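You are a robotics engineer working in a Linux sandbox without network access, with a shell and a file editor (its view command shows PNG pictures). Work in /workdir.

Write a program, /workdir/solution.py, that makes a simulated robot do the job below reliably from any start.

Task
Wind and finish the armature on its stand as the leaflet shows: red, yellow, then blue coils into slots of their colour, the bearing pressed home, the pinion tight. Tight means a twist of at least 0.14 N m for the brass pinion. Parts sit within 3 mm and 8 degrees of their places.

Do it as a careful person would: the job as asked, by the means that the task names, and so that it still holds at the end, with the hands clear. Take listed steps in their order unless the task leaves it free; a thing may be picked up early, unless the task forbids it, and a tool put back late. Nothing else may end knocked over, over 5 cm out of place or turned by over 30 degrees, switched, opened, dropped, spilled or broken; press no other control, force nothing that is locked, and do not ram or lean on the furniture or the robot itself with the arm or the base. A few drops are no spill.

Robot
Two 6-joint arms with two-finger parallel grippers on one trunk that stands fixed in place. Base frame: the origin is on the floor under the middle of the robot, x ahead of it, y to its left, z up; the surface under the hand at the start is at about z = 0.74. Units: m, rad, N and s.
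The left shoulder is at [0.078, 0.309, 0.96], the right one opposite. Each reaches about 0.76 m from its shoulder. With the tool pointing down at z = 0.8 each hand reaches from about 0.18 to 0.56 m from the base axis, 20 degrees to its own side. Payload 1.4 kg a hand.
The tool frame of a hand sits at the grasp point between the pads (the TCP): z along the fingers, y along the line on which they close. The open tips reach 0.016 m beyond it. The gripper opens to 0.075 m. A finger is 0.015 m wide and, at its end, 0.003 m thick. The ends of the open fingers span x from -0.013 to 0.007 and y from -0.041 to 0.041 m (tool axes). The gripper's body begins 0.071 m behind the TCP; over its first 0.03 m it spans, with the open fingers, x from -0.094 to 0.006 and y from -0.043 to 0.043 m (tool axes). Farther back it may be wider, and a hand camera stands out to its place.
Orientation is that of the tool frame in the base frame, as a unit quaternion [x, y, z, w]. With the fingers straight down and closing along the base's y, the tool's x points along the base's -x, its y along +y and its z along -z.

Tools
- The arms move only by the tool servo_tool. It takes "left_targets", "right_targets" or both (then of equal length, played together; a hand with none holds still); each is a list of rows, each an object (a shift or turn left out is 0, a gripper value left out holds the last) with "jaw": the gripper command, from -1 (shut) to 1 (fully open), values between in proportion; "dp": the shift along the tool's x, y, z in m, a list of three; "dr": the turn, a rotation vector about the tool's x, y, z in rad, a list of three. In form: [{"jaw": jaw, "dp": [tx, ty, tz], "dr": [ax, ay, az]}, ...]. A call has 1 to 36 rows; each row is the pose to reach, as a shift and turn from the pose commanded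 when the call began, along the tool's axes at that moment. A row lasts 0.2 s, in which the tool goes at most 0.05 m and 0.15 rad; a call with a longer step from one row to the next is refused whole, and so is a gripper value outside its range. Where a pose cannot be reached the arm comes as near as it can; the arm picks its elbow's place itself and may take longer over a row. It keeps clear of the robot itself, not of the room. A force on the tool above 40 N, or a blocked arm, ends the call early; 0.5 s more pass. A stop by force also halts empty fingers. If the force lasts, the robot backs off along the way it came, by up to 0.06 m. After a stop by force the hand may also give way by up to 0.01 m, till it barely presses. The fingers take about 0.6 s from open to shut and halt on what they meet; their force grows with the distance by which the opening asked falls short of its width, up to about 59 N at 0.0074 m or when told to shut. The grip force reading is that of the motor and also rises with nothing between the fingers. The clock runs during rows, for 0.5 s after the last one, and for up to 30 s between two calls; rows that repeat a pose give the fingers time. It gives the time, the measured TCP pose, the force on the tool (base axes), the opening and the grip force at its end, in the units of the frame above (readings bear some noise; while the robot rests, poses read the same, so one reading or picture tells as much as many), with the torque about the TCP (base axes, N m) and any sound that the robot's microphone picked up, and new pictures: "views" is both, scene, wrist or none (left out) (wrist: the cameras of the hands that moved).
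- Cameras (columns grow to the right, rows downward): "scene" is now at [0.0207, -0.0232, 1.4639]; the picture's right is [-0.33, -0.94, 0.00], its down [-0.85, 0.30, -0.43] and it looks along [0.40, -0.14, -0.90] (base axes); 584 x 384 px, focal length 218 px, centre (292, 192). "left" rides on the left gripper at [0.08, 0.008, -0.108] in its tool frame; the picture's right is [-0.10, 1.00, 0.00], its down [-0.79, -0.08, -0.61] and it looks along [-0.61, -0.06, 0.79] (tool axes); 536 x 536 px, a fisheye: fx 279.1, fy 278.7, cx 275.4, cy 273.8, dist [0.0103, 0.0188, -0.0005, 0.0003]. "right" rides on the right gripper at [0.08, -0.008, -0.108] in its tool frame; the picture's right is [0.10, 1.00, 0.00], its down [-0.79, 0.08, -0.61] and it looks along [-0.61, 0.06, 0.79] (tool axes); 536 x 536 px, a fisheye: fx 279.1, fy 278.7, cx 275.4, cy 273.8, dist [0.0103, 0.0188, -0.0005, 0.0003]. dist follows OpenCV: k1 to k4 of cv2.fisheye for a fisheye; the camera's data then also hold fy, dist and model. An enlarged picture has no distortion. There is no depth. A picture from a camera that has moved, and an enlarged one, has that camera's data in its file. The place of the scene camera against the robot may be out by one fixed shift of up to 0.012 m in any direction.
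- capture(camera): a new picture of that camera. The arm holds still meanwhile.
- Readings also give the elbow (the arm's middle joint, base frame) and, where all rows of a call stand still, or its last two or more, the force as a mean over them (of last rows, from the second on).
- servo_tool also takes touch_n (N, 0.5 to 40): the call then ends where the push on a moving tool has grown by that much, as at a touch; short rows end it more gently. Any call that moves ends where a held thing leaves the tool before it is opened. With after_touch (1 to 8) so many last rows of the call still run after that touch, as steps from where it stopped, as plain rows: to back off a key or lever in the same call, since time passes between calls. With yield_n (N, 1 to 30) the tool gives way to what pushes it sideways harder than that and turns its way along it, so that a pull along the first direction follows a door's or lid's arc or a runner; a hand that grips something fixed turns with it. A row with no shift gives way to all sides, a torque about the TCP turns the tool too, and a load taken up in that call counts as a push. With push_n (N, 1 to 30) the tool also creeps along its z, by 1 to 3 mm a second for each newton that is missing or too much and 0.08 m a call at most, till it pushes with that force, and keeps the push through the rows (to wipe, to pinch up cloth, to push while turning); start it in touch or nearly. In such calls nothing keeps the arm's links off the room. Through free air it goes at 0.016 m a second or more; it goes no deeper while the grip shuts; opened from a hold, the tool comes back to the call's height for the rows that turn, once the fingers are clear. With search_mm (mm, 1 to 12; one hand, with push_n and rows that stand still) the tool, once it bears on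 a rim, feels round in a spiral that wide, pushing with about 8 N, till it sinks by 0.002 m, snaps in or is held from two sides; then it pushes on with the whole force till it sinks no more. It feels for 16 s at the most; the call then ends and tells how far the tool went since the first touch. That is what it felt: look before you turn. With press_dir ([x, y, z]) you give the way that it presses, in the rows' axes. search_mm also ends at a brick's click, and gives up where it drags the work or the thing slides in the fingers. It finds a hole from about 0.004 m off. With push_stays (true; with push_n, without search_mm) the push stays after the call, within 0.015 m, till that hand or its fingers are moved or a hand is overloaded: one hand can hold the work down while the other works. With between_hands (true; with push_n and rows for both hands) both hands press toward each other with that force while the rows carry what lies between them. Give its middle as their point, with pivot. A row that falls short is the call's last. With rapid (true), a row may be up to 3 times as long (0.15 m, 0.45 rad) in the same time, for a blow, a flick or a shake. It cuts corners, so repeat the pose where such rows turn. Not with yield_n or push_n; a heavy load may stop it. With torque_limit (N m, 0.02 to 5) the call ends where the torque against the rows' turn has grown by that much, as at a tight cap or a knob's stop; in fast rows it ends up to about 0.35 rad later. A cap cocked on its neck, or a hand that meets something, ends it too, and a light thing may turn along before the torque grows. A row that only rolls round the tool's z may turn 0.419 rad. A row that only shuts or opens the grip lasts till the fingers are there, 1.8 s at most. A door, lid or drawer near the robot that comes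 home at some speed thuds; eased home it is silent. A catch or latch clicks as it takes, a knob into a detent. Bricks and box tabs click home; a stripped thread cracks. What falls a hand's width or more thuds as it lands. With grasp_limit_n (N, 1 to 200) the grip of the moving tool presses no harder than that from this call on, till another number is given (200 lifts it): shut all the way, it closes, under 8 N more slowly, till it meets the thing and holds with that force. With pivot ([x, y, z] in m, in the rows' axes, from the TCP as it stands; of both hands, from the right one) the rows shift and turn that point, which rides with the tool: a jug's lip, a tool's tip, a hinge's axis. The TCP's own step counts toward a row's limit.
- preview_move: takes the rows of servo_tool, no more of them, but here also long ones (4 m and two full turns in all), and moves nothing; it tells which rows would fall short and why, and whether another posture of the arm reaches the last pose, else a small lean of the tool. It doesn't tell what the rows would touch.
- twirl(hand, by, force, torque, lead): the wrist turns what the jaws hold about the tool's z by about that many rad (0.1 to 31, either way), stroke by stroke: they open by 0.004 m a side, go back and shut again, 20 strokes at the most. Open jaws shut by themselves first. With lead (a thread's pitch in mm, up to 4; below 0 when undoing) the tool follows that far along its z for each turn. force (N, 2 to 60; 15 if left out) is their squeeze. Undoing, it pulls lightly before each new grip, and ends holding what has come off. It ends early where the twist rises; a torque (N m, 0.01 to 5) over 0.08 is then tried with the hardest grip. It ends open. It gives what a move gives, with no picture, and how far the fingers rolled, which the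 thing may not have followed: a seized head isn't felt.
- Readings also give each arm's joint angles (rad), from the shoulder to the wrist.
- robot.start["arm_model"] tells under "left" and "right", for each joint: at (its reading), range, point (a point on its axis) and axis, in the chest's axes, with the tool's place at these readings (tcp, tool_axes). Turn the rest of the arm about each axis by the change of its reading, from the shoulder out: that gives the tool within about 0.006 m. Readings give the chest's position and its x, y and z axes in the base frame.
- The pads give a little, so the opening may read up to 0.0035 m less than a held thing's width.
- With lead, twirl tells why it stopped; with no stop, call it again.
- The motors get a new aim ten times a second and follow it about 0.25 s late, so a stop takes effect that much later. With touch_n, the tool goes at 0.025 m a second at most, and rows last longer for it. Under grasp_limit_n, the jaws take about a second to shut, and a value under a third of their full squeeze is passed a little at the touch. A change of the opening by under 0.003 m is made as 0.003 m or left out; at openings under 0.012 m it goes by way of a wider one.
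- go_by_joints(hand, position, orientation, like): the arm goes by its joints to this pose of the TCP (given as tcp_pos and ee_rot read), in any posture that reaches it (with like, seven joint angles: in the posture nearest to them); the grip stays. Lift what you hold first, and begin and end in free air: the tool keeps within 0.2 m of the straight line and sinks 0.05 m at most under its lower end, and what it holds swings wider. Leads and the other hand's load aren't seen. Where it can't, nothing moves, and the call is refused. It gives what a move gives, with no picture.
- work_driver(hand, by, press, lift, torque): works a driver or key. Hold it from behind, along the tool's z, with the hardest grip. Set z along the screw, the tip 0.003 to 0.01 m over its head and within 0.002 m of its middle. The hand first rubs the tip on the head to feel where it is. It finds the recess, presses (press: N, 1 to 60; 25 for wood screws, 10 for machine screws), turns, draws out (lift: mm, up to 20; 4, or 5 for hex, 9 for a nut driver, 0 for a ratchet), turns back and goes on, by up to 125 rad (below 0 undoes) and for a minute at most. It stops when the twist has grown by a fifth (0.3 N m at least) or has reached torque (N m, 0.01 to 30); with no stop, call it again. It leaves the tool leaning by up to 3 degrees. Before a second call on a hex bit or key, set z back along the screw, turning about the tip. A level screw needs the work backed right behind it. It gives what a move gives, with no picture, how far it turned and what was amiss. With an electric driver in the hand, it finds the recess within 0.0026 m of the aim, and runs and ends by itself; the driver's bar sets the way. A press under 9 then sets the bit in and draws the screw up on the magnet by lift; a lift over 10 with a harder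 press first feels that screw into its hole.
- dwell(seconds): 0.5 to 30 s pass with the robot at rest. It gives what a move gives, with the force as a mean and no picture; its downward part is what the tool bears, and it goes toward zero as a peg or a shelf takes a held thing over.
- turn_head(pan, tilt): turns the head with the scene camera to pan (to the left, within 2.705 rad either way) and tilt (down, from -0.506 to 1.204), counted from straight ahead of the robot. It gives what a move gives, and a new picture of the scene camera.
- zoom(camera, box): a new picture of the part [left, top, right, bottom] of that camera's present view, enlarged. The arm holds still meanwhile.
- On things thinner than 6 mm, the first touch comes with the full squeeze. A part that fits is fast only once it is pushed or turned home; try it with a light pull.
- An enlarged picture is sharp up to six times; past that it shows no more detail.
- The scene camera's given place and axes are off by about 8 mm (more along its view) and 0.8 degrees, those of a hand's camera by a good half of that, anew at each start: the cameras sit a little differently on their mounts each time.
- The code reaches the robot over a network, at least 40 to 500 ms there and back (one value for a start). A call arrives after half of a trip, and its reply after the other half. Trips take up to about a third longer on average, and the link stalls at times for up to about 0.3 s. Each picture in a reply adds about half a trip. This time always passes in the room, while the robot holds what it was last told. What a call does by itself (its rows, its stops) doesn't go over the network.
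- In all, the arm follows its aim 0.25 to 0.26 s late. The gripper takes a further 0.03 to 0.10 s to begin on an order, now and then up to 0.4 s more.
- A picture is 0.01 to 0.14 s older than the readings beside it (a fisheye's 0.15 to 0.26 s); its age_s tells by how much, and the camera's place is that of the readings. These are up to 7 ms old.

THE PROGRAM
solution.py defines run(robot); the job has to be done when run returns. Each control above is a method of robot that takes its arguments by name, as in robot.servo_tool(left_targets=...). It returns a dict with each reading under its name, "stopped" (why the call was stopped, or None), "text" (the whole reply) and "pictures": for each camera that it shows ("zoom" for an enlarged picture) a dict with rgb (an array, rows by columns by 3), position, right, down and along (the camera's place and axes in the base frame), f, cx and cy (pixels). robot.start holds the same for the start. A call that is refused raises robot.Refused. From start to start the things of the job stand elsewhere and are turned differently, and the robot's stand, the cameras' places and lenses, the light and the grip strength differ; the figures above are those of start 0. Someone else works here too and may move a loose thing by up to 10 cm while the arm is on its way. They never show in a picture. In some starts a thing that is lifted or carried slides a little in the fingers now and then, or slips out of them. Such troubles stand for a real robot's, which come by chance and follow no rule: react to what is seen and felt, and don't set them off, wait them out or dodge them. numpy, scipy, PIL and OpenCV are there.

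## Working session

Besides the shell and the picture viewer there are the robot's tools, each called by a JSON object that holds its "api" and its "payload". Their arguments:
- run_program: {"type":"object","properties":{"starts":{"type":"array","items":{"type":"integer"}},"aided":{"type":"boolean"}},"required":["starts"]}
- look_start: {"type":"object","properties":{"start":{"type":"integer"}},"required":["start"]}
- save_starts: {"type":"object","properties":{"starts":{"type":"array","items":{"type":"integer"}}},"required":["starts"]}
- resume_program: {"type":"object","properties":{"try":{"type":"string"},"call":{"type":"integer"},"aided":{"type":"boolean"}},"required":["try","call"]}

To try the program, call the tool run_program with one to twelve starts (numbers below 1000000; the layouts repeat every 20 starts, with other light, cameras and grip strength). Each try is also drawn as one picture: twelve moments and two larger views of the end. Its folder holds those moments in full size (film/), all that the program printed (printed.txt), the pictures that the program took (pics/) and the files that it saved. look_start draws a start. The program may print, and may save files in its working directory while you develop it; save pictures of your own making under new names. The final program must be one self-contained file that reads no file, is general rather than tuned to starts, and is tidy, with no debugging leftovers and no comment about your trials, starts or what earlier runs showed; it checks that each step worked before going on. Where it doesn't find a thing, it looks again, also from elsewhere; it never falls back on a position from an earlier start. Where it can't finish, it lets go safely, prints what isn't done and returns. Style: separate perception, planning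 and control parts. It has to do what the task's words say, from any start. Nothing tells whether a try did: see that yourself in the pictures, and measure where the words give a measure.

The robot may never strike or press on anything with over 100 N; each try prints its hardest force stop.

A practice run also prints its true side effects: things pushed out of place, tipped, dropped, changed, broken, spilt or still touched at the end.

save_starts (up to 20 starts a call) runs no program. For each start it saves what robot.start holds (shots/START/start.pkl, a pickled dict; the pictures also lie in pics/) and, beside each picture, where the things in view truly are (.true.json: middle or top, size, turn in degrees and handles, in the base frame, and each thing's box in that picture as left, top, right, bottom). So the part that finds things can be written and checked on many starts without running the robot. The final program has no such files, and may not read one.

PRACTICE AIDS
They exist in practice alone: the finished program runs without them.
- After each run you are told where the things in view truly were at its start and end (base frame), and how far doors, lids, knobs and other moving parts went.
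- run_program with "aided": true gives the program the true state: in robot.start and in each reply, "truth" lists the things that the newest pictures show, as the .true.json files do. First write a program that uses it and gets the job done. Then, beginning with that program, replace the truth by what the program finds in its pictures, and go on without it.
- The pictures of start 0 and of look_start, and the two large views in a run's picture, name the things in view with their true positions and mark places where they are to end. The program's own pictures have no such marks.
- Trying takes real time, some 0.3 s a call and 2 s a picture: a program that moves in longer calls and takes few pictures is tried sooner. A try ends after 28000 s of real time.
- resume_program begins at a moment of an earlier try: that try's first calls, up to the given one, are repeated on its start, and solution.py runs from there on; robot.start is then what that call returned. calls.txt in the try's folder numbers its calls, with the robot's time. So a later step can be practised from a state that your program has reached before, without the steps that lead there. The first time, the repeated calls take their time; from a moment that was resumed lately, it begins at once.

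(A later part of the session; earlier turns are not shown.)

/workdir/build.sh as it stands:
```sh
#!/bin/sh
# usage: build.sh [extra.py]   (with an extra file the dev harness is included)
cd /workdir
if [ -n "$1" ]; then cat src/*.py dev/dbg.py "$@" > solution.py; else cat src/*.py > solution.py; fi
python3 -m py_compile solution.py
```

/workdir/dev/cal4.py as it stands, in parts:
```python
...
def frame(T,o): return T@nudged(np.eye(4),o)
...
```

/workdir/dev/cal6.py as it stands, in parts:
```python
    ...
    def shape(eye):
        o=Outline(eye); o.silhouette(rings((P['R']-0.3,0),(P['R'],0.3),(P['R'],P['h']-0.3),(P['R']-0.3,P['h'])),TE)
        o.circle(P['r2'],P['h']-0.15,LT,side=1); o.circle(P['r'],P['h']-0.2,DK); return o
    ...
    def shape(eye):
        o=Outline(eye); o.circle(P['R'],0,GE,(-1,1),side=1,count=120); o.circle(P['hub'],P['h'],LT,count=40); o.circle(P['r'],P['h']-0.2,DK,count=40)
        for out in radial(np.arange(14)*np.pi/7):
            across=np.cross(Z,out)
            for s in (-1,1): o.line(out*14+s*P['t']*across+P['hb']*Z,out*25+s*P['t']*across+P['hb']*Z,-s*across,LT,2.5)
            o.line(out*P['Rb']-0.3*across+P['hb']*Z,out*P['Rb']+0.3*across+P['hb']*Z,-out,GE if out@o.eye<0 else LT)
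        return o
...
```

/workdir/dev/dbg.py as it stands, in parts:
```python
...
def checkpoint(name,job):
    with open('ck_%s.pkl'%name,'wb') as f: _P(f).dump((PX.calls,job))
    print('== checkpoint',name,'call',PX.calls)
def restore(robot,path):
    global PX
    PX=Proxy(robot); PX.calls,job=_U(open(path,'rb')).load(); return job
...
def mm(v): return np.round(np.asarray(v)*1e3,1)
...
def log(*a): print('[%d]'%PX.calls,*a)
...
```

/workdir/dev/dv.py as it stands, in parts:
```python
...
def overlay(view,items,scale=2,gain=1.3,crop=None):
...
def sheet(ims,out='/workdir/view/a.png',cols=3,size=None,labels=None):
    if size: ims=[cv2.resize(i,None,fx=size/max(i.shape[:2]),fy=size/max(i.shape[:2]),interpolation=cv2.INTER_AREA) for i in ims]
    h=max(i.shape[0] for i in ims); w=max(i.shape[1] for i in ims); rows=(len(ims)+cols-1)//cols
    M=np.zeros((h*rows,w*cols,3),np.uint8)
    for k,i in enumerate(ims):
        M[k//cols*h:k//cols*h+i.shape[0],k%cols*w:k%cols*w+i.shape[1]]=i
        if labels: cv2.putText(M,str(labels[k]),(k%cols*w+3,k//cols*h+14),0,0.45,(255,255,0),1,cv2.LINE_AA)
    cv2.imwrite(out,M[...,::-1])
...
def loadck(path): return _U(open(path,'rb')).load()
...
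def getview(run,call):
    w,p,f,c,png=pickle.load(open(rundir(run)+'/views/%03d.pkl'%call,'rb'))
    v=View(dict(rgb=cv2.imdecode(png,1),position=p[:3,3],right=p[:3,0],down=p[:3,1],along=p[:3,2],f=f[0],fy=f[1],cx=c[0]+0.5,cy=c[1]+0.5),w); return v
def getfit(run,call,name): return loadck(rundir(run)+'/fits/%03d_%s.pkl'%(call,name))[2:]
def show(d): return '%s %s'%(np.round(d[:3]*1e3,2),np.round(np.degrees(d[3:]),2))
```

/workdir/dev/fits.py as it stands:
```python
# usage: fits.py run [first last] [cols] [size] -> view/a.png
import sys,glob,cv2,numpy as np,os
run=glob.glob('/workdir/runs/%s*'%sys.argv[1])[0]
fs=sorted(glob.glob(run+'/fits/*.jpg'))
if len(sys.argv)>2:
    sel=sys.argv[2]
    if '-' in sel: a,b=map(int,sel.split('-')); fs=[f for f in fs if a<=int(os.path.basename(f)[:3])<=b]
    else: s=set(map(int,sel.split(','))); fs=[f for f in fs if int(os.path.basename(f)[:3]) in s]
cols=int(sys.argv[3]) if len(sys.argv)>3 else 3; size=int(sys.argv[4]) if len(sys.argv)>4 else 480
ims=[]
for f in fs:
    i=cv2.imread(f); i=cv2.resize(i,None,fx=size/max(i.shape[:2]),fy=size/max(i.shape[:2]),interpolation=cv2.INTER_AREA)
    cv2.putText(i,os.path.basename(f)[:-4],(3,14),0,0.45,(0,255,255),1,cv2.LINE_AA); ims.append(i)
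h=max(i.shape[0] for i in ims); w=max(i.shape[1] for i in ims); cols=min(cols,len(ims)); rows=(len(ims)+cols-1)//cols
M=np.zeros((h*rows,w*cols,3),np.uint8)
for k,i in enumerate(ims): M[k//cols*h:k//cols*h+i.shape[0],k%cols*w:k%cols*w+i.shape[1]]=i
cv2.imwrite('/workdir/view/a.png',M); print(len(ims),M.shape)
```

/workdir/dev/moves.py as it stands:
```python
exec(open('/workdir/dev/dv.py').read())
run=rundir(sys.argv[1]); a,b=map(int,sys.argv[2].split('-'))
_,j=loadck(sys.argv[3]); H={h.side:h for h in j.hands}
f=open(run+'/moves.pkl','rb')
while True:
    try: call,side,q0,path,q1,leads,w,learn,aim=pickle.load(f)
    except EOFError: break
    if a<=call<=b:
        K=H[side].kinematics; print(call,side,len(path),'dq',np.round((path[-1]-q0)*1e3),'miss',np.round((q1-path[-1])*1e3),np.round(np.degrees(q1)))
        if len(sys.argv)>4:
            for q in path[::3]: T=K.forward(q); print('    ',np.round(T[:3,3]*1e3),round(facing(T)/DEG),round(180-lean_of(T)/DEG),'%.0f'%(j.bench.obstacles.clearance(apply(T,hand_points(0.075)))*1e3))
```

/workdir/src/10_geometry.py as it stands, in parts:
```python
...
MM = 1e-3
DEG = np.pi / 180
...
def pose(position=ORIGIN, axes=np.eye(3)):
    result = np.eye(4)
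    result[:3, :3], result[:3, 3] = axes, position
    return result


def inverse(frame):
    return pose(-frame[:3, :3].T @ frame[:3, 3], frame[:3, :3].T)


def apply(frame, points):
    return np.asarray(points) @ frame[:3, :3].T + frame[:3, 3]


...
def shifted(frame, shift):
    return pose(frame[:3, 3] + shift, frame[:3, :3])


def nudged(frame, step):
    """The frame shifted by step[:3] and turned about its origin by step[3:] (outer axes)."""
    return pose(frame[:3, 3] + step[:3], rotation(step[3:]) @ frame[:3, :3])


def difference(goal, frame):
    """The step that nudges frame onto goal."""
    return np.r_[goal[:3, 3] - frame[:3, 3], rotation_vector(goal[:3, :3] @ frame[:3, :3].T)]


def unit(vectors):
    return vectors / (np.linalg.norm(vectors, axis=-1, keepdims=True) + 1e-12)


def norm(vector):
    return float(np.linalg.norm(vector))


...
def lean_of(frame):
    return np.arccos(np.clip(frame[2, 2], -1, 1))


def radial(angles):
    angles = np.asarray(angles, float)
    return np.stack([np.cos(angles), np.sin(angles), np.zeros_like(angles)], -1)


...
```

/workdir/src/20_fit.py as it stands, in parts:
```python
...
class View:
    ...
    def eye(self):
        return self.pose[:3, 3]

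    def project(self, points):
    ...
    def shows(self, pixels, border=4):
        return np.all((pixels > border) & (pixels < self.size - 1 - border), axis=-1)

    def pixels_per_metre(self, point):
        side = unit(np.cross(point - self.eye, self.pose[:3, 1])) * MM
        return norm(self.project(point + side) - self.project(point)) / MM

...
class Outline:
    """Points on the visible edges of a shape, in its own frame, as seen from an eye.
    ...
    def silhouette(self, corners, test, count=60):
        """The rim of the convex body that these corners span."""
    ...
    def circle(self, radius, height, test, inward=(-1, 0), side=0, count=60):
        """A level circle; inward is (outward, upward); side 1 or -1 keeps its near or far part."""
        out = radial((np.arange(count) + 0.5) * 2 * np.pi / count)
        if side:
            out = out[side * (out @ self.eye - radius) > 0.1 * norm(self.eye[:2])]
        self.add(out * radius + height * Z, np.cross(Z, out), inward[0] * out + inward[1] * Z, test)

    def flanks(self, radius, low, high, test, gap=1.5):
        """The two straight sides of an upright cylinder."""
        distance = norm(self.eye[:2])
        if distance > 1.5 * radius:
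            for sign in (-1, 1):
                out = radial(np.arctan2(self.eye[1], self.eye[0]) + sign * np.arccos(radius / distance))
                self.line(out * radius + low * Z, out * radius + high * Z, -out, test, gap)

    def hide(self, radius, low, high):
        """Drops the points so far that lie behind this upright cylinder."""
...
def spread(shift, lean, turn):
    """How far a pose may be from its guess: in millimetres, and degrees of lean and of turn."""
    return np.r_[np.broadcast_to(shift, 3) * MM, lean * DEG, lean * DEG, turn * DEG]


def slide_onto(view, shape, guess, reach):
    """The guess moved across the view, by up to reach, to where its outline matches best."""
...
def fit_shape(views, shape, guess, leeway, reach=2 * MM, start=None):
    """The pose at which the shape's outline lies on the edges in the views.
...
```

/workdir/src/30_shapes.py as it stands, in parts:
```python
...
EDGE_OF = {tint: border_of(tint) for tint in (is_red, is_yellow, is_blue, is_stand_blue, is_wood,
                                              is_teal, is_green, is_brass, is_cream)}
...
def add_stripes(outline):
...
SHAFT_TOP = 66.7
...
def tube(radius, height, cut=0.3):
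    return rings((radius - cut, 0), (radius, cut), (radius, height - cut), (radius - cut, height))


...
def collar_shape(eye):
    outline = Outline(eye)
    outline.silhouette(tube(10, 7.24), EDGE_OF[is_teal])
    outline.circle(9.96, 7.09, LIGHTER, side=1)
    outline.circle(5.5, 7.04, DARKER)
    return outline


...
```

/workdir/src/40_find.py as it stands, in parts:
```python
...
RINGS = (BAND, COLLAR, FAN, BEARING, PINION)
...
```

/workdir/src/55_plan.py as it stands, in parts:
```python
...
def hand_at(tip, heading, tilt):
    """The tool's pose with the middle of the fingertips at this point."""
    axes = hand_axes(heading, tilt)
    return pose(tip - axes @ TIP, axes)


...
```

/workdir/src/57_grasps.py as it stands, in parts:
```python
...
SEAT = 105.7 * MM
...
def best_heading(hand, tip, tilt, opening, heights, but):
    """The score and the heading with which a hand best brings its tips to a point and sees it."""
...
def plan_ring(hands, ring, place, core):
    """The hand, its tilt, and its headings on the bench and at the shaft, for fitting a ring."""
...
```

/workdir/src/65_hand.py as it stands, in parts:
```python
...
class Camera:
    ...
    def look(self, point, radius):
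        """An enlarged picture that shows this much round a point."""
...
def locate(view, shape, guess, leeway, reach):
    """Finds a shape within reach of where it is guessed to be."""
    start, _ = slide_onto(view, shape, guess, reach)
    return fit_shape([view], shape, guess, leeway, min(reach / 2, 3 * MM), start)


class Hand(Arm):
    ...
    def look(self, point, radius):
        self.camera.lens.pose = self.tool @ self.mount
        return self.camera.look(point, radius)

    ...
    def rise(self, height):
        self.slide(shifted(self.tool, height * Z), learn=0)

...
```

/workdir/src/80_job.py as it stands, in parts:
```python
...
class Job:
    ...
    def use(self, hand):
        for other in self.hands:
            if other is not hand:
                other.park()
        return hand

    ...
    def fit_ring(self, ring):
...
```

View /workdir/view/a.png

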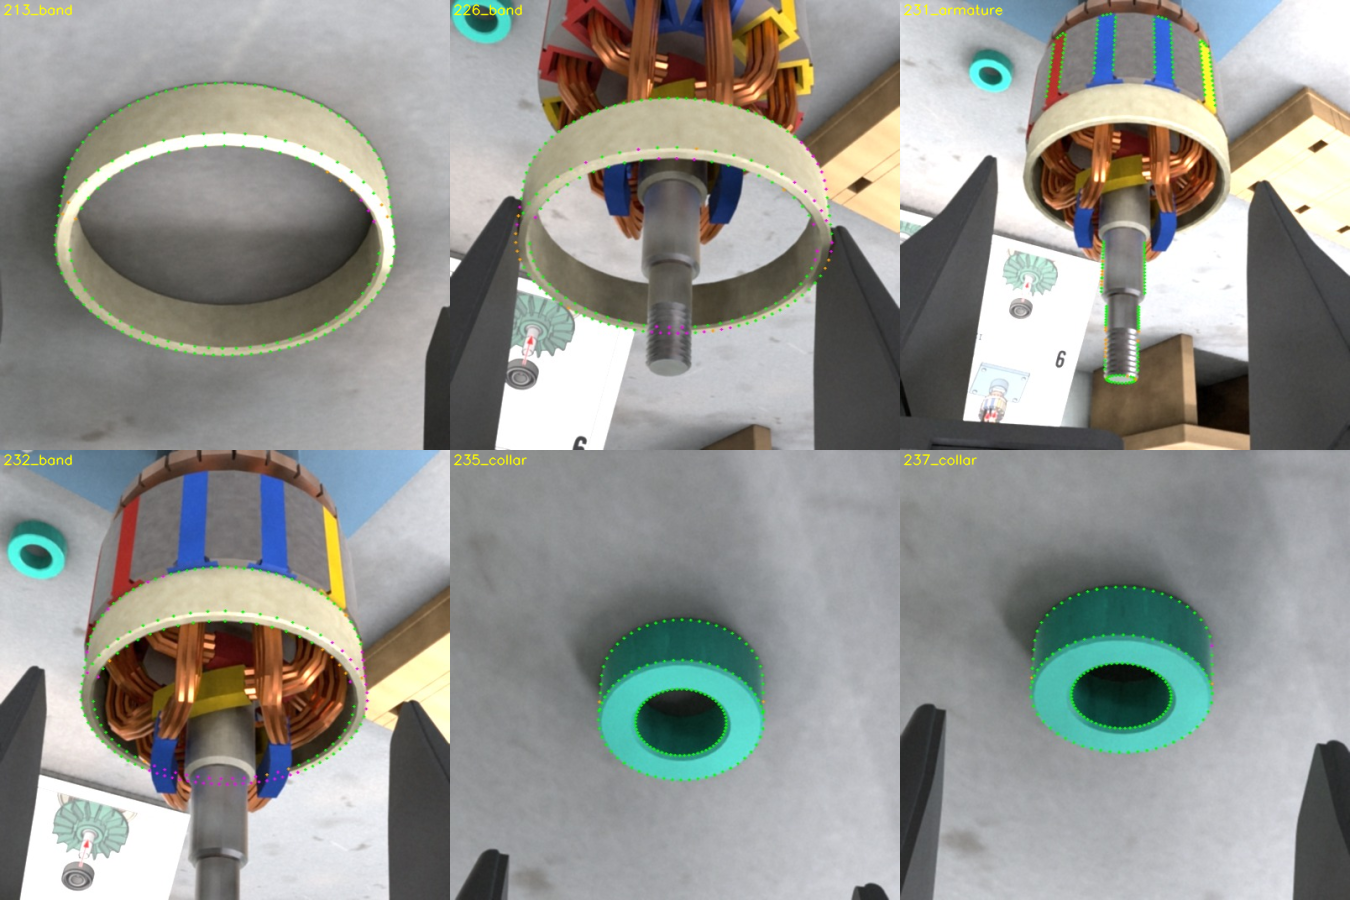

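```bash
cd /workdir && cat > dev/e19.py <<'E'
def run(robot):
    j=restore(robot,'/workdir/runs/027_start0/ck_band.pkl'); b=j.bench
    for ring in RINGS[1:]:
        hand,tilt,h0,h1=plan_ring(j.hands,ring,b.places[ring.name],b.places['core']); log(ring.name,hand.side,round(tilt/DEG),round(h0/DEG),round(h1/DEG))
        j.use(hand); frame=b.places[ring.name]; p=frame[:3,3].copy(); D=[]
        for k,h in enumerate((0.09,0.05,0.02)):
            (hand.slide if k else hand.go)(hand_at(p+h*Z,h0,tilt),0.05)
            v=hand.look(frame[:3,3]+ring.height/2*Z,ring.radius*1.1+(0.006 if k else 0.016))
            s,_=ring.best_heading(v,frame,0.006 if k else 0.016); f=locate(v,ring.shape,s,spread(8,1,5),0.002); frame=f.pose
            log('  %.2f'%f.share,mm(frame[:3,3]),'eye',mm(v.eye)); D.append((v.eye,frame[:3,3]))
        A=np.vstack([np.c_[np.eye(3),-(q-e)[:,None]] for e,q in D]); y=np.concatenate([e for e,q in D]); x=np.linalg.lstsq(A,y,rcond=None)[0]
        log('  point',mm(x[:3]),'scale %.4f'%x[3],mm(A@x-y))
        hand.rise(0.03)
E
./build.sh dev/e19.py
```

```text
(no output)
```

{"api": "resume_program", "payload": {"try": "027_start0", "call": 233}}

```text
start 0: the program ran to its end; ended at 654 s after 28 calls; force stops 0; side effects: none; picture: runs/028_start0/film.png
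truly, at the start (base frame, m): unwound core middle [0.53, -0.26, 0.828], turned -70.0 degrees; red sleeved coil middle [0.495, 0.038, 0.768], turned 0.0 degrees; red sleeved coil middle [0.495, 0.08, 0.768], turned 0.0 degrees; yellow sleeved coil middle [0.495, 0.122, 0.772], turned 0.0 degrees; yellow sleeved coil middle [0.495, 0.164, 0.772], turned 0.0 degrees; blue sleeved coil middle [0.495, 0.206, 0.776], turned 0.0 degrees; blue sleeved coil middle [0.495, 0.248, 0.776], turned 0.0 degrees; binding band middle [0.587, -0.376, 0.746], turned -82.0 degrees; shaft collar middle [0.541, -0.127, 0.744], turned -74.0 degrees; cooling fan middle [0.365, -0.255, 0.745], turned -73.0 degrees; ball bearing middle [0.405, -0.44, 0.744], turned -118.0 degrees; brass pinion middle [0.394, -0.352, 0.749], turned -117.0 degrees
truly, at the end (base frame, m): unwound core middle [0.455, -0.1, 0.832], turned -90.0 degrees; red sleeved coil middle [0.463, -0.1, 0.834], turned -90.0 degrees; red sleeved coil middle [0.447, -0.1, 0.834], turned 91.0 degrees; yellow sleeved coil middle [0.459, -0.093, 0.838], turned -30.0 degrees; yellow sleeved coil middle [0.451, -0.107, 0.838], turned 151.0 degrees; blue sleeved coil middle [0.451, -0.093, 0.842], turned 30.0 degrees; blue sleeved coil middle [0.46, -0.107, 0.842], turned -150.0 degrees; binding band middle [0.456, -0.099, 0.852], turned -46.0 degrees; shaft collar middle [0.541, -0.127, 0.744], turned -74.0 degrees; cooling fan middle [0.365, -0.255, 0.745], turned -73.0 degrees; ball bearing middle [0.405, -0.44, 0.744], turned -118.0 degrees; brass pinion middle [0.394, -0.352, 0.749], turned -117.0 degrees; leaflet middle [0.801, -0.17, 0.873], turned -84.0 degrees
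[233] collar right 20 64 26
[235]   0.98 [ 534.6 -135.8  749.7] eye [ 497.7 -240.8  915.8]
[237]   0.96 [ 534.8 -135.5  747.8] eye [ 498.5 -239.6  879.1]
[239]   0.97 [ 535.  -135.8  745.9] eye [ 497.7 -239.9  847.3]
[239]   point [ 536.9 -129.7  740.1] scale 1.0577 [ 0.2  0.1  0.   0.1 -0.2 -0.1 -0.2  0.1  0. ]
[240] fan right 20 8 26
[242]   0.98 [ 357.2 -259.5  743.2] eye [ 248.3 -283.6  918.1]
[244]   0.94 [ 357.4 -259.7  741.8] eye [ 246.8 -284.5  877. ]
[246]   0.90 [ 357.3 -259.3  741. ] eye [ 247.  -283.9  847.4]
[246]   point [ 360.9 -258.7  737.5] scale 1.0323 [ 0.1  0.  -0.  -0.1  0.2  0.1 -0.  -0.2 -0.1]
[247] bearing right 20 -22 26
[249]   0.69 [ 398.5 -444.3  739.6] eye [ 288.  -409.9  917.5]
[251]   0.68 [ 399.  -444.6  738.7] eye [ 288.1 -408.9  878.4]
[253]   0.61 [ 399.2 -444.6  738.3] eye [ 287.1 -408.3  847.7]
[253]   point [ 401.  -445.2  736.1] scale 1.0192 [ 0.4 -0.2 -0.1 -0.1  0.1  0.1 -0.3  0.1 -0.1]
[254] pinion right 20 -9 26
[256]   0.98 [ 384.5 -357.2  745.3] eye [ 273.8 -347.3  919.3]
[258]   0.98 [ 384.6 -356.6  743. ] eye [ 272.4 -346.9  878. ]
[260]   0.96 [ 384.9 -356.3  742.1] eye [ 273.4 -347.3  848.5]
[260]   point [ 390.1 -357.2  736.8] scale 1.0483 [ 0.2  0.5 -0.1  0.  -0.1  0.3 -0.2 -0.5 -0.1]
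```

```bash
cd /workdir && python3 - <<'E'
p='src/30_shapes.py'; s=open(p).read()
s=s.replace("tube(10, 7.24)","tube(10.4, 7.53)").replace("circle(9.96, 7.09,","circle(10.36, 7.37,").replace("circle(5.5, 7.04,","circle(5.72, 7.32,")
open(p,'w').write(s)
E
cat > dev/e20.py <<'E'
def run(robot):
    j=restore(robot,'/workdir/runs/027_start0/ck_band.pkl'); b=j.bench
    for ring in RINGS[1:4]:
        j.fit_ring(ring); checkpoint(ring.name,j)
E
./build.sh dev/e20.py
```

```text
(no output)
```

{"api": "resume_program", "payload": {"try": "027_start0", "call": 233}}

```text
start 0: the program crashed; ended at 634 s after 23 calls; force stops 0; side effects: wind collar is still touched; picture: runs/029_start0/film.png
truly, at the start (base frame, m): unwound core middle [0.53, -0.26, 0.828], turned -70.0 degrees; red sleeved coil middle [0.495, 0.038, 0.768], turned 0.0 degrees; red sleeved coil middle [0.495, 0.08, 0.768], turned 0.0 degrees; yellow sleeved coil middle [0.495, 0.122, 0.772], turned 0.0 degrees; yellow sleeved coil middle [0.495, 0.164, 0.772], turned 0.0 degrees; blue sleeved coil middle [0.495, 0.206, 0.776], turned 0.0 degrees; blue sleeved coil middle [0.495, 0.248, 0.776], turned 0.0 degrees; binding band middle [0.587, -0.376, 0.746], turned -82.0 degrees; shaft collar middle [0.541, -0.127, 0.744], turned -74.0 degrees; cooling fan middle [0.365, -0.255, 0.745], turned -73.0 degrees; ball bearing middle [0.405, -0.44, 0.744], turned -118.0 degrees; brass pinion middle [0.394, -0.352, 0.749], turned -117.0 degrees
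truly, at the end (base frame, m): unwound core middle [0.457, -0.099, 0.833], turned -90.0 degrees; red sleeved coil middle [0.465, -0.099, 0.834], turned -90.0 degrees; red sleeved coil middle [0.448, -0.099, 0.834], turned 91.0 degrees; yellow sleeved coil middle [0.461, -0.092, 0.838], turned -30.0 degrees; yellow sleeved coil middle [0.453, -0.106, 0.838], turned 151.0 degrees; blue sleeved coil middle [0.453, -0.092, 0.842], turned 30.0 degrees; blue sleeved coil middle [0.461, -0.106, 0.842], turned -150.0 degrees; binding band middle [0.458, -0.098, 0.852], turned -46.0 degrees; shaft collar middle [0.459, -0.098, 0.902], turned -123.0 degrees; cooling fan middle [0.365, -0.255, 0.745], turned -73.0 degrees; brass pinion middle [0.394, -0.352, 0.749], turned -117.0 degrees; leaflet middle [0.801, -0.17, 0.873], turned -84.0 degrees
[233] --- collar right 20 64 26
[235]   ring at [ 536.6 -131.7  742.5] 0.4
[237]   ring at [ 536.4 -131.   741.9] 0.4
[241] at ring [1.5 0.6 1.1] [ 0.1 -0.2  0. ] dq [  2.1  -5.3 -14.2   0.7   5.8   5.7] F [-3.4 -0.8 -0.4] w 38.6
[242]   width 20.0
[244]   in hand [ 0.1 -0.  -0.3] [ 0.9 -0.1 -0.6]
[247]   in hand [-0. -0.  0.] [-0.  -0.1 -0.3]
[247]   ring on core [ 4.1  1.2 87.2] [ 0.1 -0.6  0. ]
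[250]   in hand [ 0.  0. -0.] [-0.  -0.1 -0.1]
[250]   ring on core [ 1.5  0.1 72.8] [ 0.1 -0.6  0. ]
[253]   in hand [-0.1 -0.   0. ] [-0.   0.1 -0.2]
[253]   ring on core [ 0.1 -0.5 72.8] [ 0.4 -1.   0. ]
Traceback (most recent call last):
  File "solution.py", line 1689, in run
    j.fit_ring(ring); checkpoint(ring.name,j)
    ~~~~~~~~~~^^^^^^
  File "solution.py", line 1608, in fit_ring
    core = self.lower_ring(hand, ring, at_shaft)
  File "solution.py", line 1597, in lower_ring
    hand.line_up(partial(sight, height), lambda: inverse(hand.grasp)[:3, 3], tolerance, 2 * MM)
    ~~~~~~~~~~~~^^^^^^^^^^^^^^^^^^^^^^^^^^^^^^^^^^^^^^^^^^^^^^^^^^^^^^^^^^^^^^^^^^^^^^^^^^^^^^^
  File "solution.py", line 1272, in line_up
    goal = sight()
  File "solution.py", line 1590, in sight
    self.see_held(hand, ring, spread(2, 2, 2), 0.003)
    ~~~~~~~~~~~~~^^^^^^^^^^^^^^^^^^^^^^^^^^^^^^^^^^^^
  File "solution.py", line 1569, in see_held
    frame = seen(view, ring.shape, start, leeway, 0.002, 0.3)
  File "solution.py", line 1384, in seen
    raise Mishap("a part is not where it was expected")
<run_path>.Mishap: a part is not where it was expected
```

```bash
cd /workdir && tail -8 runs/029_start0/fits/log.txt; python3 dev/moves.py 029 236-256 runs/027_start0/ck_band.pkl; grep -A4 "^\[254" runs/029_start0/replies.txt | head; grep "right_force" runs/029_start0/replies.txt | tail -3;  python3 dev/fits.py 029 244,249,252,253,255,256 3 450
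```

```text
[246] armature share 0.92 off [-1.2 -0.1  0.8] [ 0.2 -0.   0.2] doubt [0.1 0.1 0.3] [0.1 0.2 0.2]
[247] collar share 0.51 off [-0. -0.  0.] [-0.  -0.1 -0.3] doubt [0.2 0.1 0.2] [0.2 0.3 1.8]
[249] armature share 0.95 off [-0.1 -0.2 -0.7] [-0.   0.1  0. ] doubt [0.1 0.1 0.4] [0.3 0.4 0.2]
[250] collar share 0.56 off [ 0.  0. -0.] [-0.  -0.1 -0.1] doubt [0.2 0.1 0.2] [0.2 0.3 1.8]
[252] armature share 0.95 off [-0.   0.2  0.1] [-0.3  0.6 -0. ] doubt [0.1 0.1 0.3] [0.1 0.2 0.2]
[253] collar share 0.54 off [-0.1 -0.   0. ] [-0.   0.1 -0.2] doubt [0.2 0.1 0.2] [0.2 0.3 1.8]
[255] armature share 0.95 off [1.8 0.8 0.3] [-0.2  0.4  0. ] doubt [0.1 0.1 0.3] [0.1 0.2 0.2]
[256] collar share 0.16 off [-0.1 -1.1  0.1] [-4.  -0.2 -0.1] doubt [0.5 0.4 0.4] [0.5 0.7 2. ]
236 right 4 dq [  0.  24.  36. -68.   2.   6.] miss [ 1. -0. -0. -2.  2. -3.] [ 18.  57.  67.  42.  75. -42.]
238 right 3 dq [  0.  21.  12. -31.  -1.   5.] miss [-1.  5.  3.  3.  1.  1.] [ 18.  59.  67.  41.  75. -42.]
239 right 1 dq [ 1. -5. -3. -3. -1. -1.] miss [-0.  2. -6. -5.  1.  0.] [ 18.  58.  67.  40.  75. -42.]
240 right 1 dq [ 0. -2.  6.  5. -1. -0.] miss [-0. -2.  8. -5.  1.  0.] [ 18.  58.  68.  40.  75. -42.]
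241 right 1 dq [ 0.  2. -8.  5. -1. -0.] miss [-0. -2.  7. -2.  1.  0.] [ 18.  58.  68.  40.  75. -42.]
243 right 6 dq [  0. -48. -35.  82.   0.   0.] miss [-0.  2. -7.  5.  0. -0.] [ 18.  56.  65.  45.  75. -42.]
245 right 23 dq [ 150. -451.  143.  220.  252.  780.] miss [ -2.   0. -11.  -0.  -2.  -6.] [27. 30. 73. 58. 90.  2.]
248 right 4 dq [  0.  -7.  73. -57.  -3.   1.] miss [-0. -3.  0. -5.  3. -1.] [27. 29. 77. 54. 90.  2.]
251 right 1 dq [ 0.  0.  0.  5. -3.  0.] miss [-0. -0. -0. -3.  1.  0.] [27. 29. 77. 54. 90.  2.]
254 right 5 dq [  1.  27.  43. -51.  -1.   1.] miss [ 0. -4. -1. -1.  3. -1.] [27. 30. 80. 52. 90.  2.]
[254] servo_tool {'right_targets': 8}
clock: 632.3
left_tcp_pos: [0.2144, 0.4944, 1.0066]
left_ee_rot: [-0.361, 0.929, 0.059, 0.055]
left_force: [-1.0, -1.1, -0.4]
right_force: [0.0, 0.1, 0.2]
right_force: [-0.8, -0.5, -1.2]
right_force: [-0.9, -0.4, -0.6]
6 (900, 1350, 3)
```

View /workdir/view/a.png

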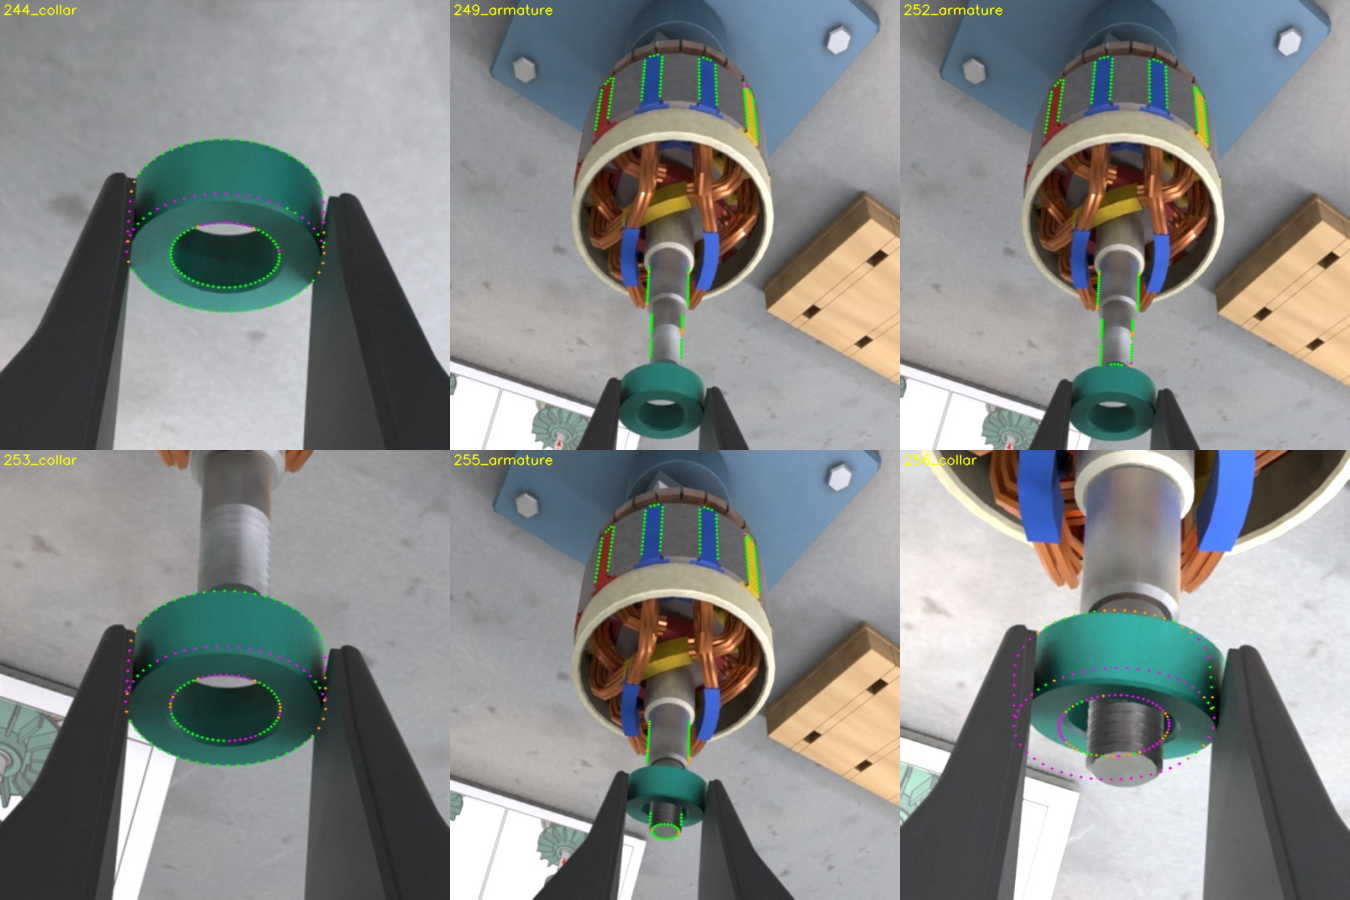

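```bash
cd /workdir && cat > /tmp/t.py <<'E'
exec(open('/workdir/dev/dv.py').read())
def collar2(eye):
    o=Outline(eye)
    o.silhouette(tube(10.4,7.53),EDGE_OF[is_teal])
    o.circle(10.36,7.37,any_edge,side=1)
    o.circle(5.72,7.32,any_edge)
    return o
ims=[]
for run,c in (('029',237),('029',244),('029',253),('029',256)):
    v=getview(run,c); shape,guess,lee,reach,p=getfit(run,c,'collar')
    best=max((fit_shape([v],collar2,p,spread(5,10,1),1.5*MM,nudged(p,np.r_[0,0,0,t*DEG*v.pose[:3,0]])) for t in (-20,-15,-10,-5,0,5,10,15,20)),key=lambda f:f.share)
    print(c,best.share,show(difference(best.pose,p)),'lean',lean_of(best.pose)/DEG,'range',norm(best.pose[:3,3]-v.eye))
    ims.append(overlay(v,[(collar2,best.pose)],2,1.5,40))
sheet(ims,cols=2,size=650)
E
python3 /tmp/t.py
```

```text
237 0.9795918367346939 [-0.   -0.01  0.01] [-0.01 -0.01  0.12] lean 0.42519794715737547 range 0.15530552873643044
244 0.7891156462585034 [-0.11 -0.28  0.2 ] [-0.38  0.25 -0.07] lean 0.49839579321290833 range 0.1472598979321387
253 0.6870748299319728 [-0.16 -0.1   0.12] [-0.12  0.31 -0.07] lean 0.14696330505429162 range 0.14728986055363377
256 0.3356164383561644 [-5.89 -4.37  5.04] [-4.75  6.95 -0.51] lean 11.311796989815827 range 0.13807259051133558
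```

View /workdir/view/a.png

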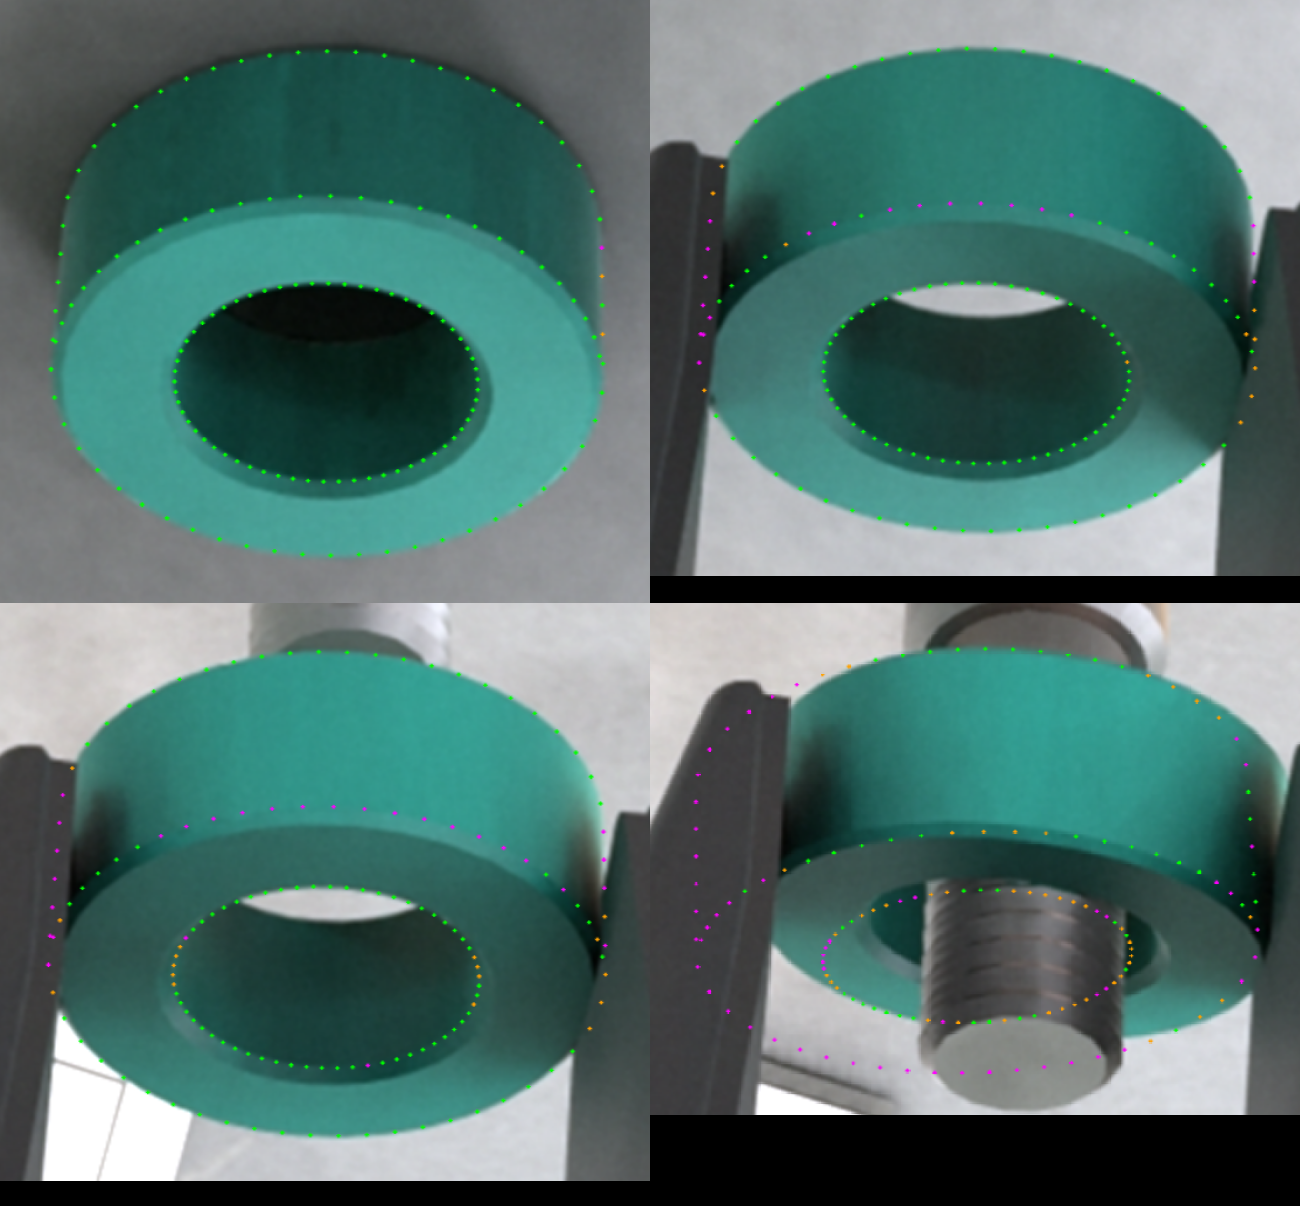

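```bash
cd /workdir && cat > /tmp/t.py <<'E'
exec(open('/workdir/dev/dv.py').read())
def collar2(eye):
    o=Outline(eye)
    o.silhouette(tube(10.4,7.53,0.6),EDGE_OF[is_teal])
    o.circle(10.4,6.95,any_edge,side=1)
    o.circle(9.8,7.53,any_edge,side=1)
    o.circle(5.72,7.0,any_edge)
    o.circle(6.3,7.53,any_edge)
    return o
ims=[]
for run,c in (('029',253),('029',256)):
    v=getview(run,c); shape,guess,lee,reach,p=getfit(run,c,'collar'); core=getfit(run,c-1,'armature')[-1]
    fits=[]
    for t in range(-30,31,3):
        g=guess@pose(0.004*Z); g=nudged(g,np.r_[0,0,0,t*DEG*v.pose[:3,0]])@pose(-0.004*Z); g,_=slide_onto(v,collar2,g,0.003)
        fits.append(fit_shape([v],collar2,g,spread(2,5,1),0.8*MM))
    best=max(fits,key=lambda f:f.share); h=unit((core[:3,3]-v.eye)*(1,1,0)); R=np.array([h,np.cross(Z,h),Z])
    mid=apply(best.pose,0.00375*Z); loc=apply(inverse(core),mid); ax=apply(core,loc*(0,0,1))
    print(c,best.share,'lean',lean_of(best.pose)/DEG,'axis',R@best.pose[:3,2],'mid-axis',R@(mid-ax)*1e3,'z',loc[2]*1e3,'core axis',R@core[:3,2],'in cam',apply(inverse(v.pose),mid)*1e3,'core',R@core[:3,3]*1e3)
    ims.append(overlay(v,[(collar2,best.pose),(partial(armature_shape,[]),core)],2,1.5))
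sheet(ims,cols=2,size=700)
E
python3 /tmp/t.py
```

```text
253 0.6239316239316239 lean 0.30541504888654164 axis [ 0.005 -0.001  1.   ] mid-axis [-1.316 -0.458  0.013] z 77.57562064300217 core axis [ 0.011 -0.004  1.   ] in cam [  5.005 -11.03  143.189] core [ 324.813 -330.327  845.967]
256 0.4358974358974359 lean 13.819694838960338 axis [ 0.237 -0.033  0.971] mid-axis [-6.772 -0.67   0.132] z 61.79333390407893 core axis [ 0.02  -0.005  1.   ] in cam [  4.226  -9.707 137.494] core [ 327.835 -329.556  846.218]
```

View /workdir/view/a.png

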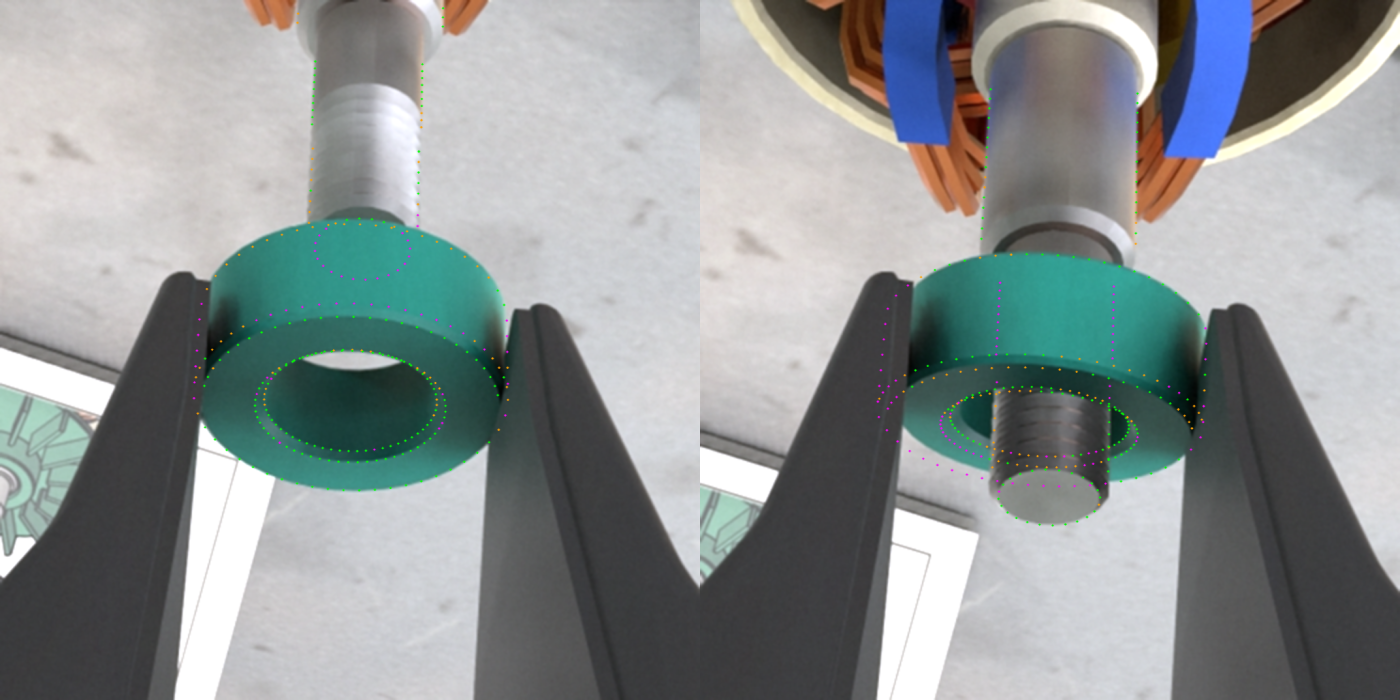

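```bash
cd /workdir && cat > /tmp/t.py <<'E'
exec(open('/workdir/dev/dv.py').read())
_,j=loadck('runs/027_start0/ck_band.pkl'); b=j.bench
print({k:np.round(v[:3,3]*1e3,1) for k,v in b.places.items()})
ims=[]
for run,c in (('027',219),('027',222),('027',225),('027',228),('027',231)):
    v=getview(run,c); core=getfit(run,c,'armature')[-1]
    g=shifted(b.places['collar'],core[:3,3]-b.places['core'][:3,3])
    if not v.shows(v.project(g[:3,3]),30): print(c,'out'); continue
    s,_=slide_onto(v,collar_shape,g,0.012); f=fit_shape([v],collar_shape,s,spread(15,1,1),1.5*MM)
    loc=apply(inverse(core),f.pose[:3,3]); eye=apply(inverse(core),v.eye)
    print(c,'%.2f'%f.share,loc*1e3,'eye',eye*1e3,'scale',(eye[2]+SEAT)/(eye[2]-loc[2]),'core lean',show(difference(core,b.places['core'])),v.focal,v.centre)
    ims.append(overlay(v,[(collar_shape,f.pose),(partial(armature_shape,[]),core)],1,1.5))
sheet(ims,cols=3)
for c in (252,253,255,256): v=getview('029',c); print(c,v.focal,v.centre)
E
python3 /tmp/t.py; grep -A1 "^\[25[23]\] zoom" runs/029_start0/replies.txt; ls runs/029_start0/pics | tail -4; cat runs/029_start0/pics/$(ls runs/029_start0/pics | grep json | tail -1)
```

```text
{'stand': array([ 452.9, -103.6,  740. ]), 'core': array([ 452.9, -103.6,  845.7]), 'rack': array([494.3, 135.6, 740. ]), 'band': array([ 581.5, -381.6,  740. ]), 'collar': array([ 537.4, -131.8,  740. ]), 'fan': array([ 359.5, -256.4,  740. ]), 'bearing': array([ 398.2, -441.2,  740. ]), 'pinion': array([ 388.2, -354.2,  740. ])}
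219 0.97 [  83.065  -28.221 -103.135] eye [-94.114 -60.134 179.821] scale 1.0090648521982923 core lean [-1.08 -0.61  0.37] [ 0.41 -0.34  0.07] [735. 735.] [238.  590.4]
222 0.98 [  82.969  -28.401 -103.371] eye [-96.407 -62.695 165.297] scale 1.0086702104817322 core lean [-0.73 -0.64  0.43] [ 0.47 -0.41  0.15] [722. 722.] [235.6 537.3]
225 0.98 [  83.736  -28.004 -103.935] eye [-96.889 -63.113 124.492] scale 1.0077263239558905 core lean [-0.91 -0.57  0.38] [ 0.23 -0.02  0.2 ] [645.7 645.7] [242.2 385.1]
228 0.99 [  84.079  -27.731 -103.538] eye [-97.266 -63.417  96.688] scale 1.0107952819441655 core lean [-0.48 -0.4   0.24] [0.04 0.32 0.09] [585.2 585.2] [244.7 264.1]
231 0.99 [  84.167  -27.818 -103.692] eye [-97.118 -63.191  96.902] scale 1.01001219937485 core lean [-0.76  0.04  0.26] [0.09 0.27 0.2 ] [589.9 589.9] [248.5 265.4]
252 [719.8 719.8] [227.5 537.3]
253 [1633.9 1633.9] [211.6 403.2]
255 [684.7 684.7] [232.9 463.4]
256 [1633.9 1633.9] [211.6 403.2]
[252] zoom {'camera': 'right', 'box': [201, 100, 374, 273]}
2.58 times; it has an f, cx and cy of its own
[253] zoom {'camera': 'right', 'box': [240, 207, 329, 296]}
5.85 times; it has an f, cx and cy of its own
302_zoom.json
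302_zoom.png
303_zoom.json
303_zoom.png
{"position": [0.3557, -0.155, 0.9951], "right": [-0.4956, 0.8685, -0.0093], "down": [0.4758, 0.2804, 0.8337], "along": [0.7266, 0.4087, -0.5522], "f": 1633.9, "cx": 212.1, "cy": 403.7, "age_s": 0.157}
```

```bash
cd /workdir && cat > /tmp/t.py <<'E'
exec(open('/workdir/dev/dv.py').read())
_,j=loadck('runs/027_start0/ck_band.pkl'); b=j.bench
h=radial(26*DEG); R=np.array([h,np.cross(Z,h),Z]); o=b.places['core'][:3,3]
v3=getview('029',253); p3=getfit('029',253,'collar')[-1]; incam=inverse(v3.pose)@p3
for c in (246,249,252,255):
    v=getview('029',c); core=getfit('029',c,'armature')[-1]
    print(c,'eye',R@(v.eye-o)*1e3,'core',R@(core[:3,3]-o)*1e3,'shaft56',R@(apply(core,0.056*Z)-o)*1e3,'collar mid',R@(apply(v.pose@incam,0.00375*Z)-o)*1e3)
def collar2(eye):
    o=Outline(eye)
    o.silhouette(tube(10.4,7.53,0.6),EDGE_OF[is_teal])
    o.circle(10.4,6.95,any_edge,side=1)
    o.circle(9.8,7.53,any_edge,side=1)
    o.circle(5.72,7.0,any_edge)
    o.circle(6.3,7.53,any_edge)
    return o
v=getview('029',256); fits=[]
for t in range(-30,31,2):
  for d in (-6,-3,0,3,6,9):
    g=v.pose@incam@pose(0.004*Z); g=shifted(g,d*MM*unit(g[:3,3]-v.eye)); g=nudged(g,np.r_[0,0,0,t*DEG*R[1]])@pose(-0.004*Z); g,_=slide_onto(v,collar2,g,0.002)
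    fits.append(fit_shape([v],collar2,g,spread(2,5,1),0.5*MM))
f=max(fits,key=lambda f:f.share); print(f.share,R@(apply(f.pose,0.00375*Z)-o)*1e3,R@f.pose[:3,2])
sheet([overlay(v,[(collar2,f.pose)],2,1.5,80)],cols=1)
E
python3 /tmp/t.py
```

```text
246 eye [-112.475  -12.681  179.36 ] core [-1.162  0.411  0.82 ] shaft56 [-1.288  0.247 56.819] collar mid [ 2.734 -0.566 91.839]
249 eye [-115.1    -12.631  164.553] core [-1.377  0.295  0.161] shaft56 [-1.381  0.119 56.16 ] collar mid [-0.079 -0.487 76.789]
252 eye [-115.426  -12.605  164.762] core [-1.311  0.465  0.267] shaft56 [-0.645  0.299 56.263] collar mid [-0.559 -0.252 76.827]
255 eye [-113.476  -12.286  146.481] core [0.678 0.42  0.518] shaft56 [ 1.819  0.288 56.506] collar mid [ 0.297 -0.045 57.118]
0.47639484978540775 [ 1.601 -0.008 57.543] [ 0.242 -0.052  0.969]
```

View /workdir/view/a.png

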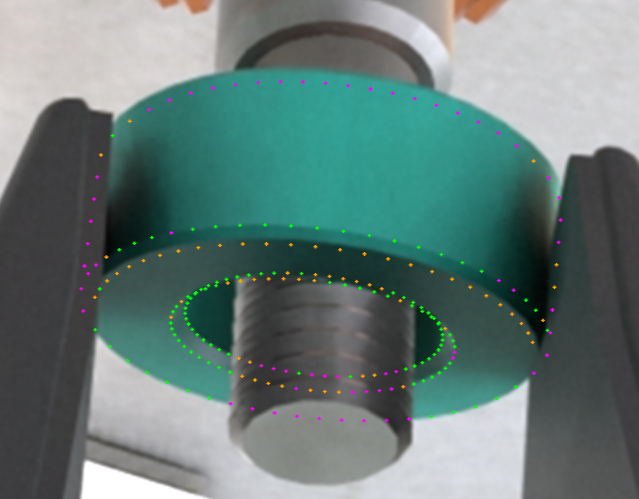

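```bash
cd /workdir && cat > /tmp/t.py <<'E'
exec(open('/workdir/dev/dv.py').read())
def arm2(rings_on,eye):
    o=Outline(eye)
    add_stripes(o)
    o.flanks(5.5, 30, 45.5, any_edge, 1)
    o.flanks(4, 48.5, 55.5, any_edge, 0.7)
    for r,z in ((7,28.5),(5.5,28.5),(5.5,46.1),(4.8,46.8),(4,46.8)): o.circle(r,z,any_edge,(0,1),side=1,count=40)
    o.circle(3.35, SHAFT_TOP, any_edge, count=24)
    for ring in rings_on: o.hide(*ring)
    return o
ims=[]
for run,c in (('027',231),('027',225),('029',252),('029',255)):
    v=getview(run,c); w=getview(run,c+1); shape,_,_,_,core=getfit(run,c,'armature')
    sh=partial(arm2,shape.args[0])
    f=fit_shape([v,w],sh,core,spread(3,1,1),0.6*MM); print(c,f.shares,show(difference(f.pose,core)),show(f.doubt))
    im=overlay(w,[(sh,f.pose)],3,1.2); p=w.project(apply(f.pose,0.046*Z))*3; s=w.pixels_per_metre(f.pose[:3,3]+0.045*Z)*3*0.026
    ims.append(im[max(0,int(p[1]-s)):int(p[1]+s),max(0,int(p[0]-s/2)):int(p[0]+s/2)])
sheet([cv2.resize(i,None,fx=370/i.shape[1],fy=370/i.shape[1],interpolation=cv2.INTER_AREA) for i in ims],cols=4)
E
python3 /tmp/t.py
```

```text
231 [np.float64(0.8467153284671532), np.float64(0.7489711934156379)] [ 0.03 -0.   -0.04] [-0.1   0.1  -0.03] [0.07 0.05 0.09] [0.1  0.14 0.1 ]
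225 [np.float64(0.8476190476190476), np.float64(0.6132075471698113)] [ 0.1   0.04 -0.18] [-0.04  0.12 -0.02] [0.1  0.08 0.16] [0.11 0.16 0.16]
252 [np.float64(0.7874015748031497), np.float64(0.5869565217391305)] [-0.04 -0.02 -0.36] [ 0.34 -0.49  0.03] [0.13 0.1  0.3 ] [0.1  0.15 0.16]
255 [np.float64(0.7926829268292683), np.float64(0.5220588235294118)] [ 0.   -0.03 -0.04] [ 0.    0.03 -0.05] [0.09 0.06 0.18] [0.09 0.13 0.13]
```

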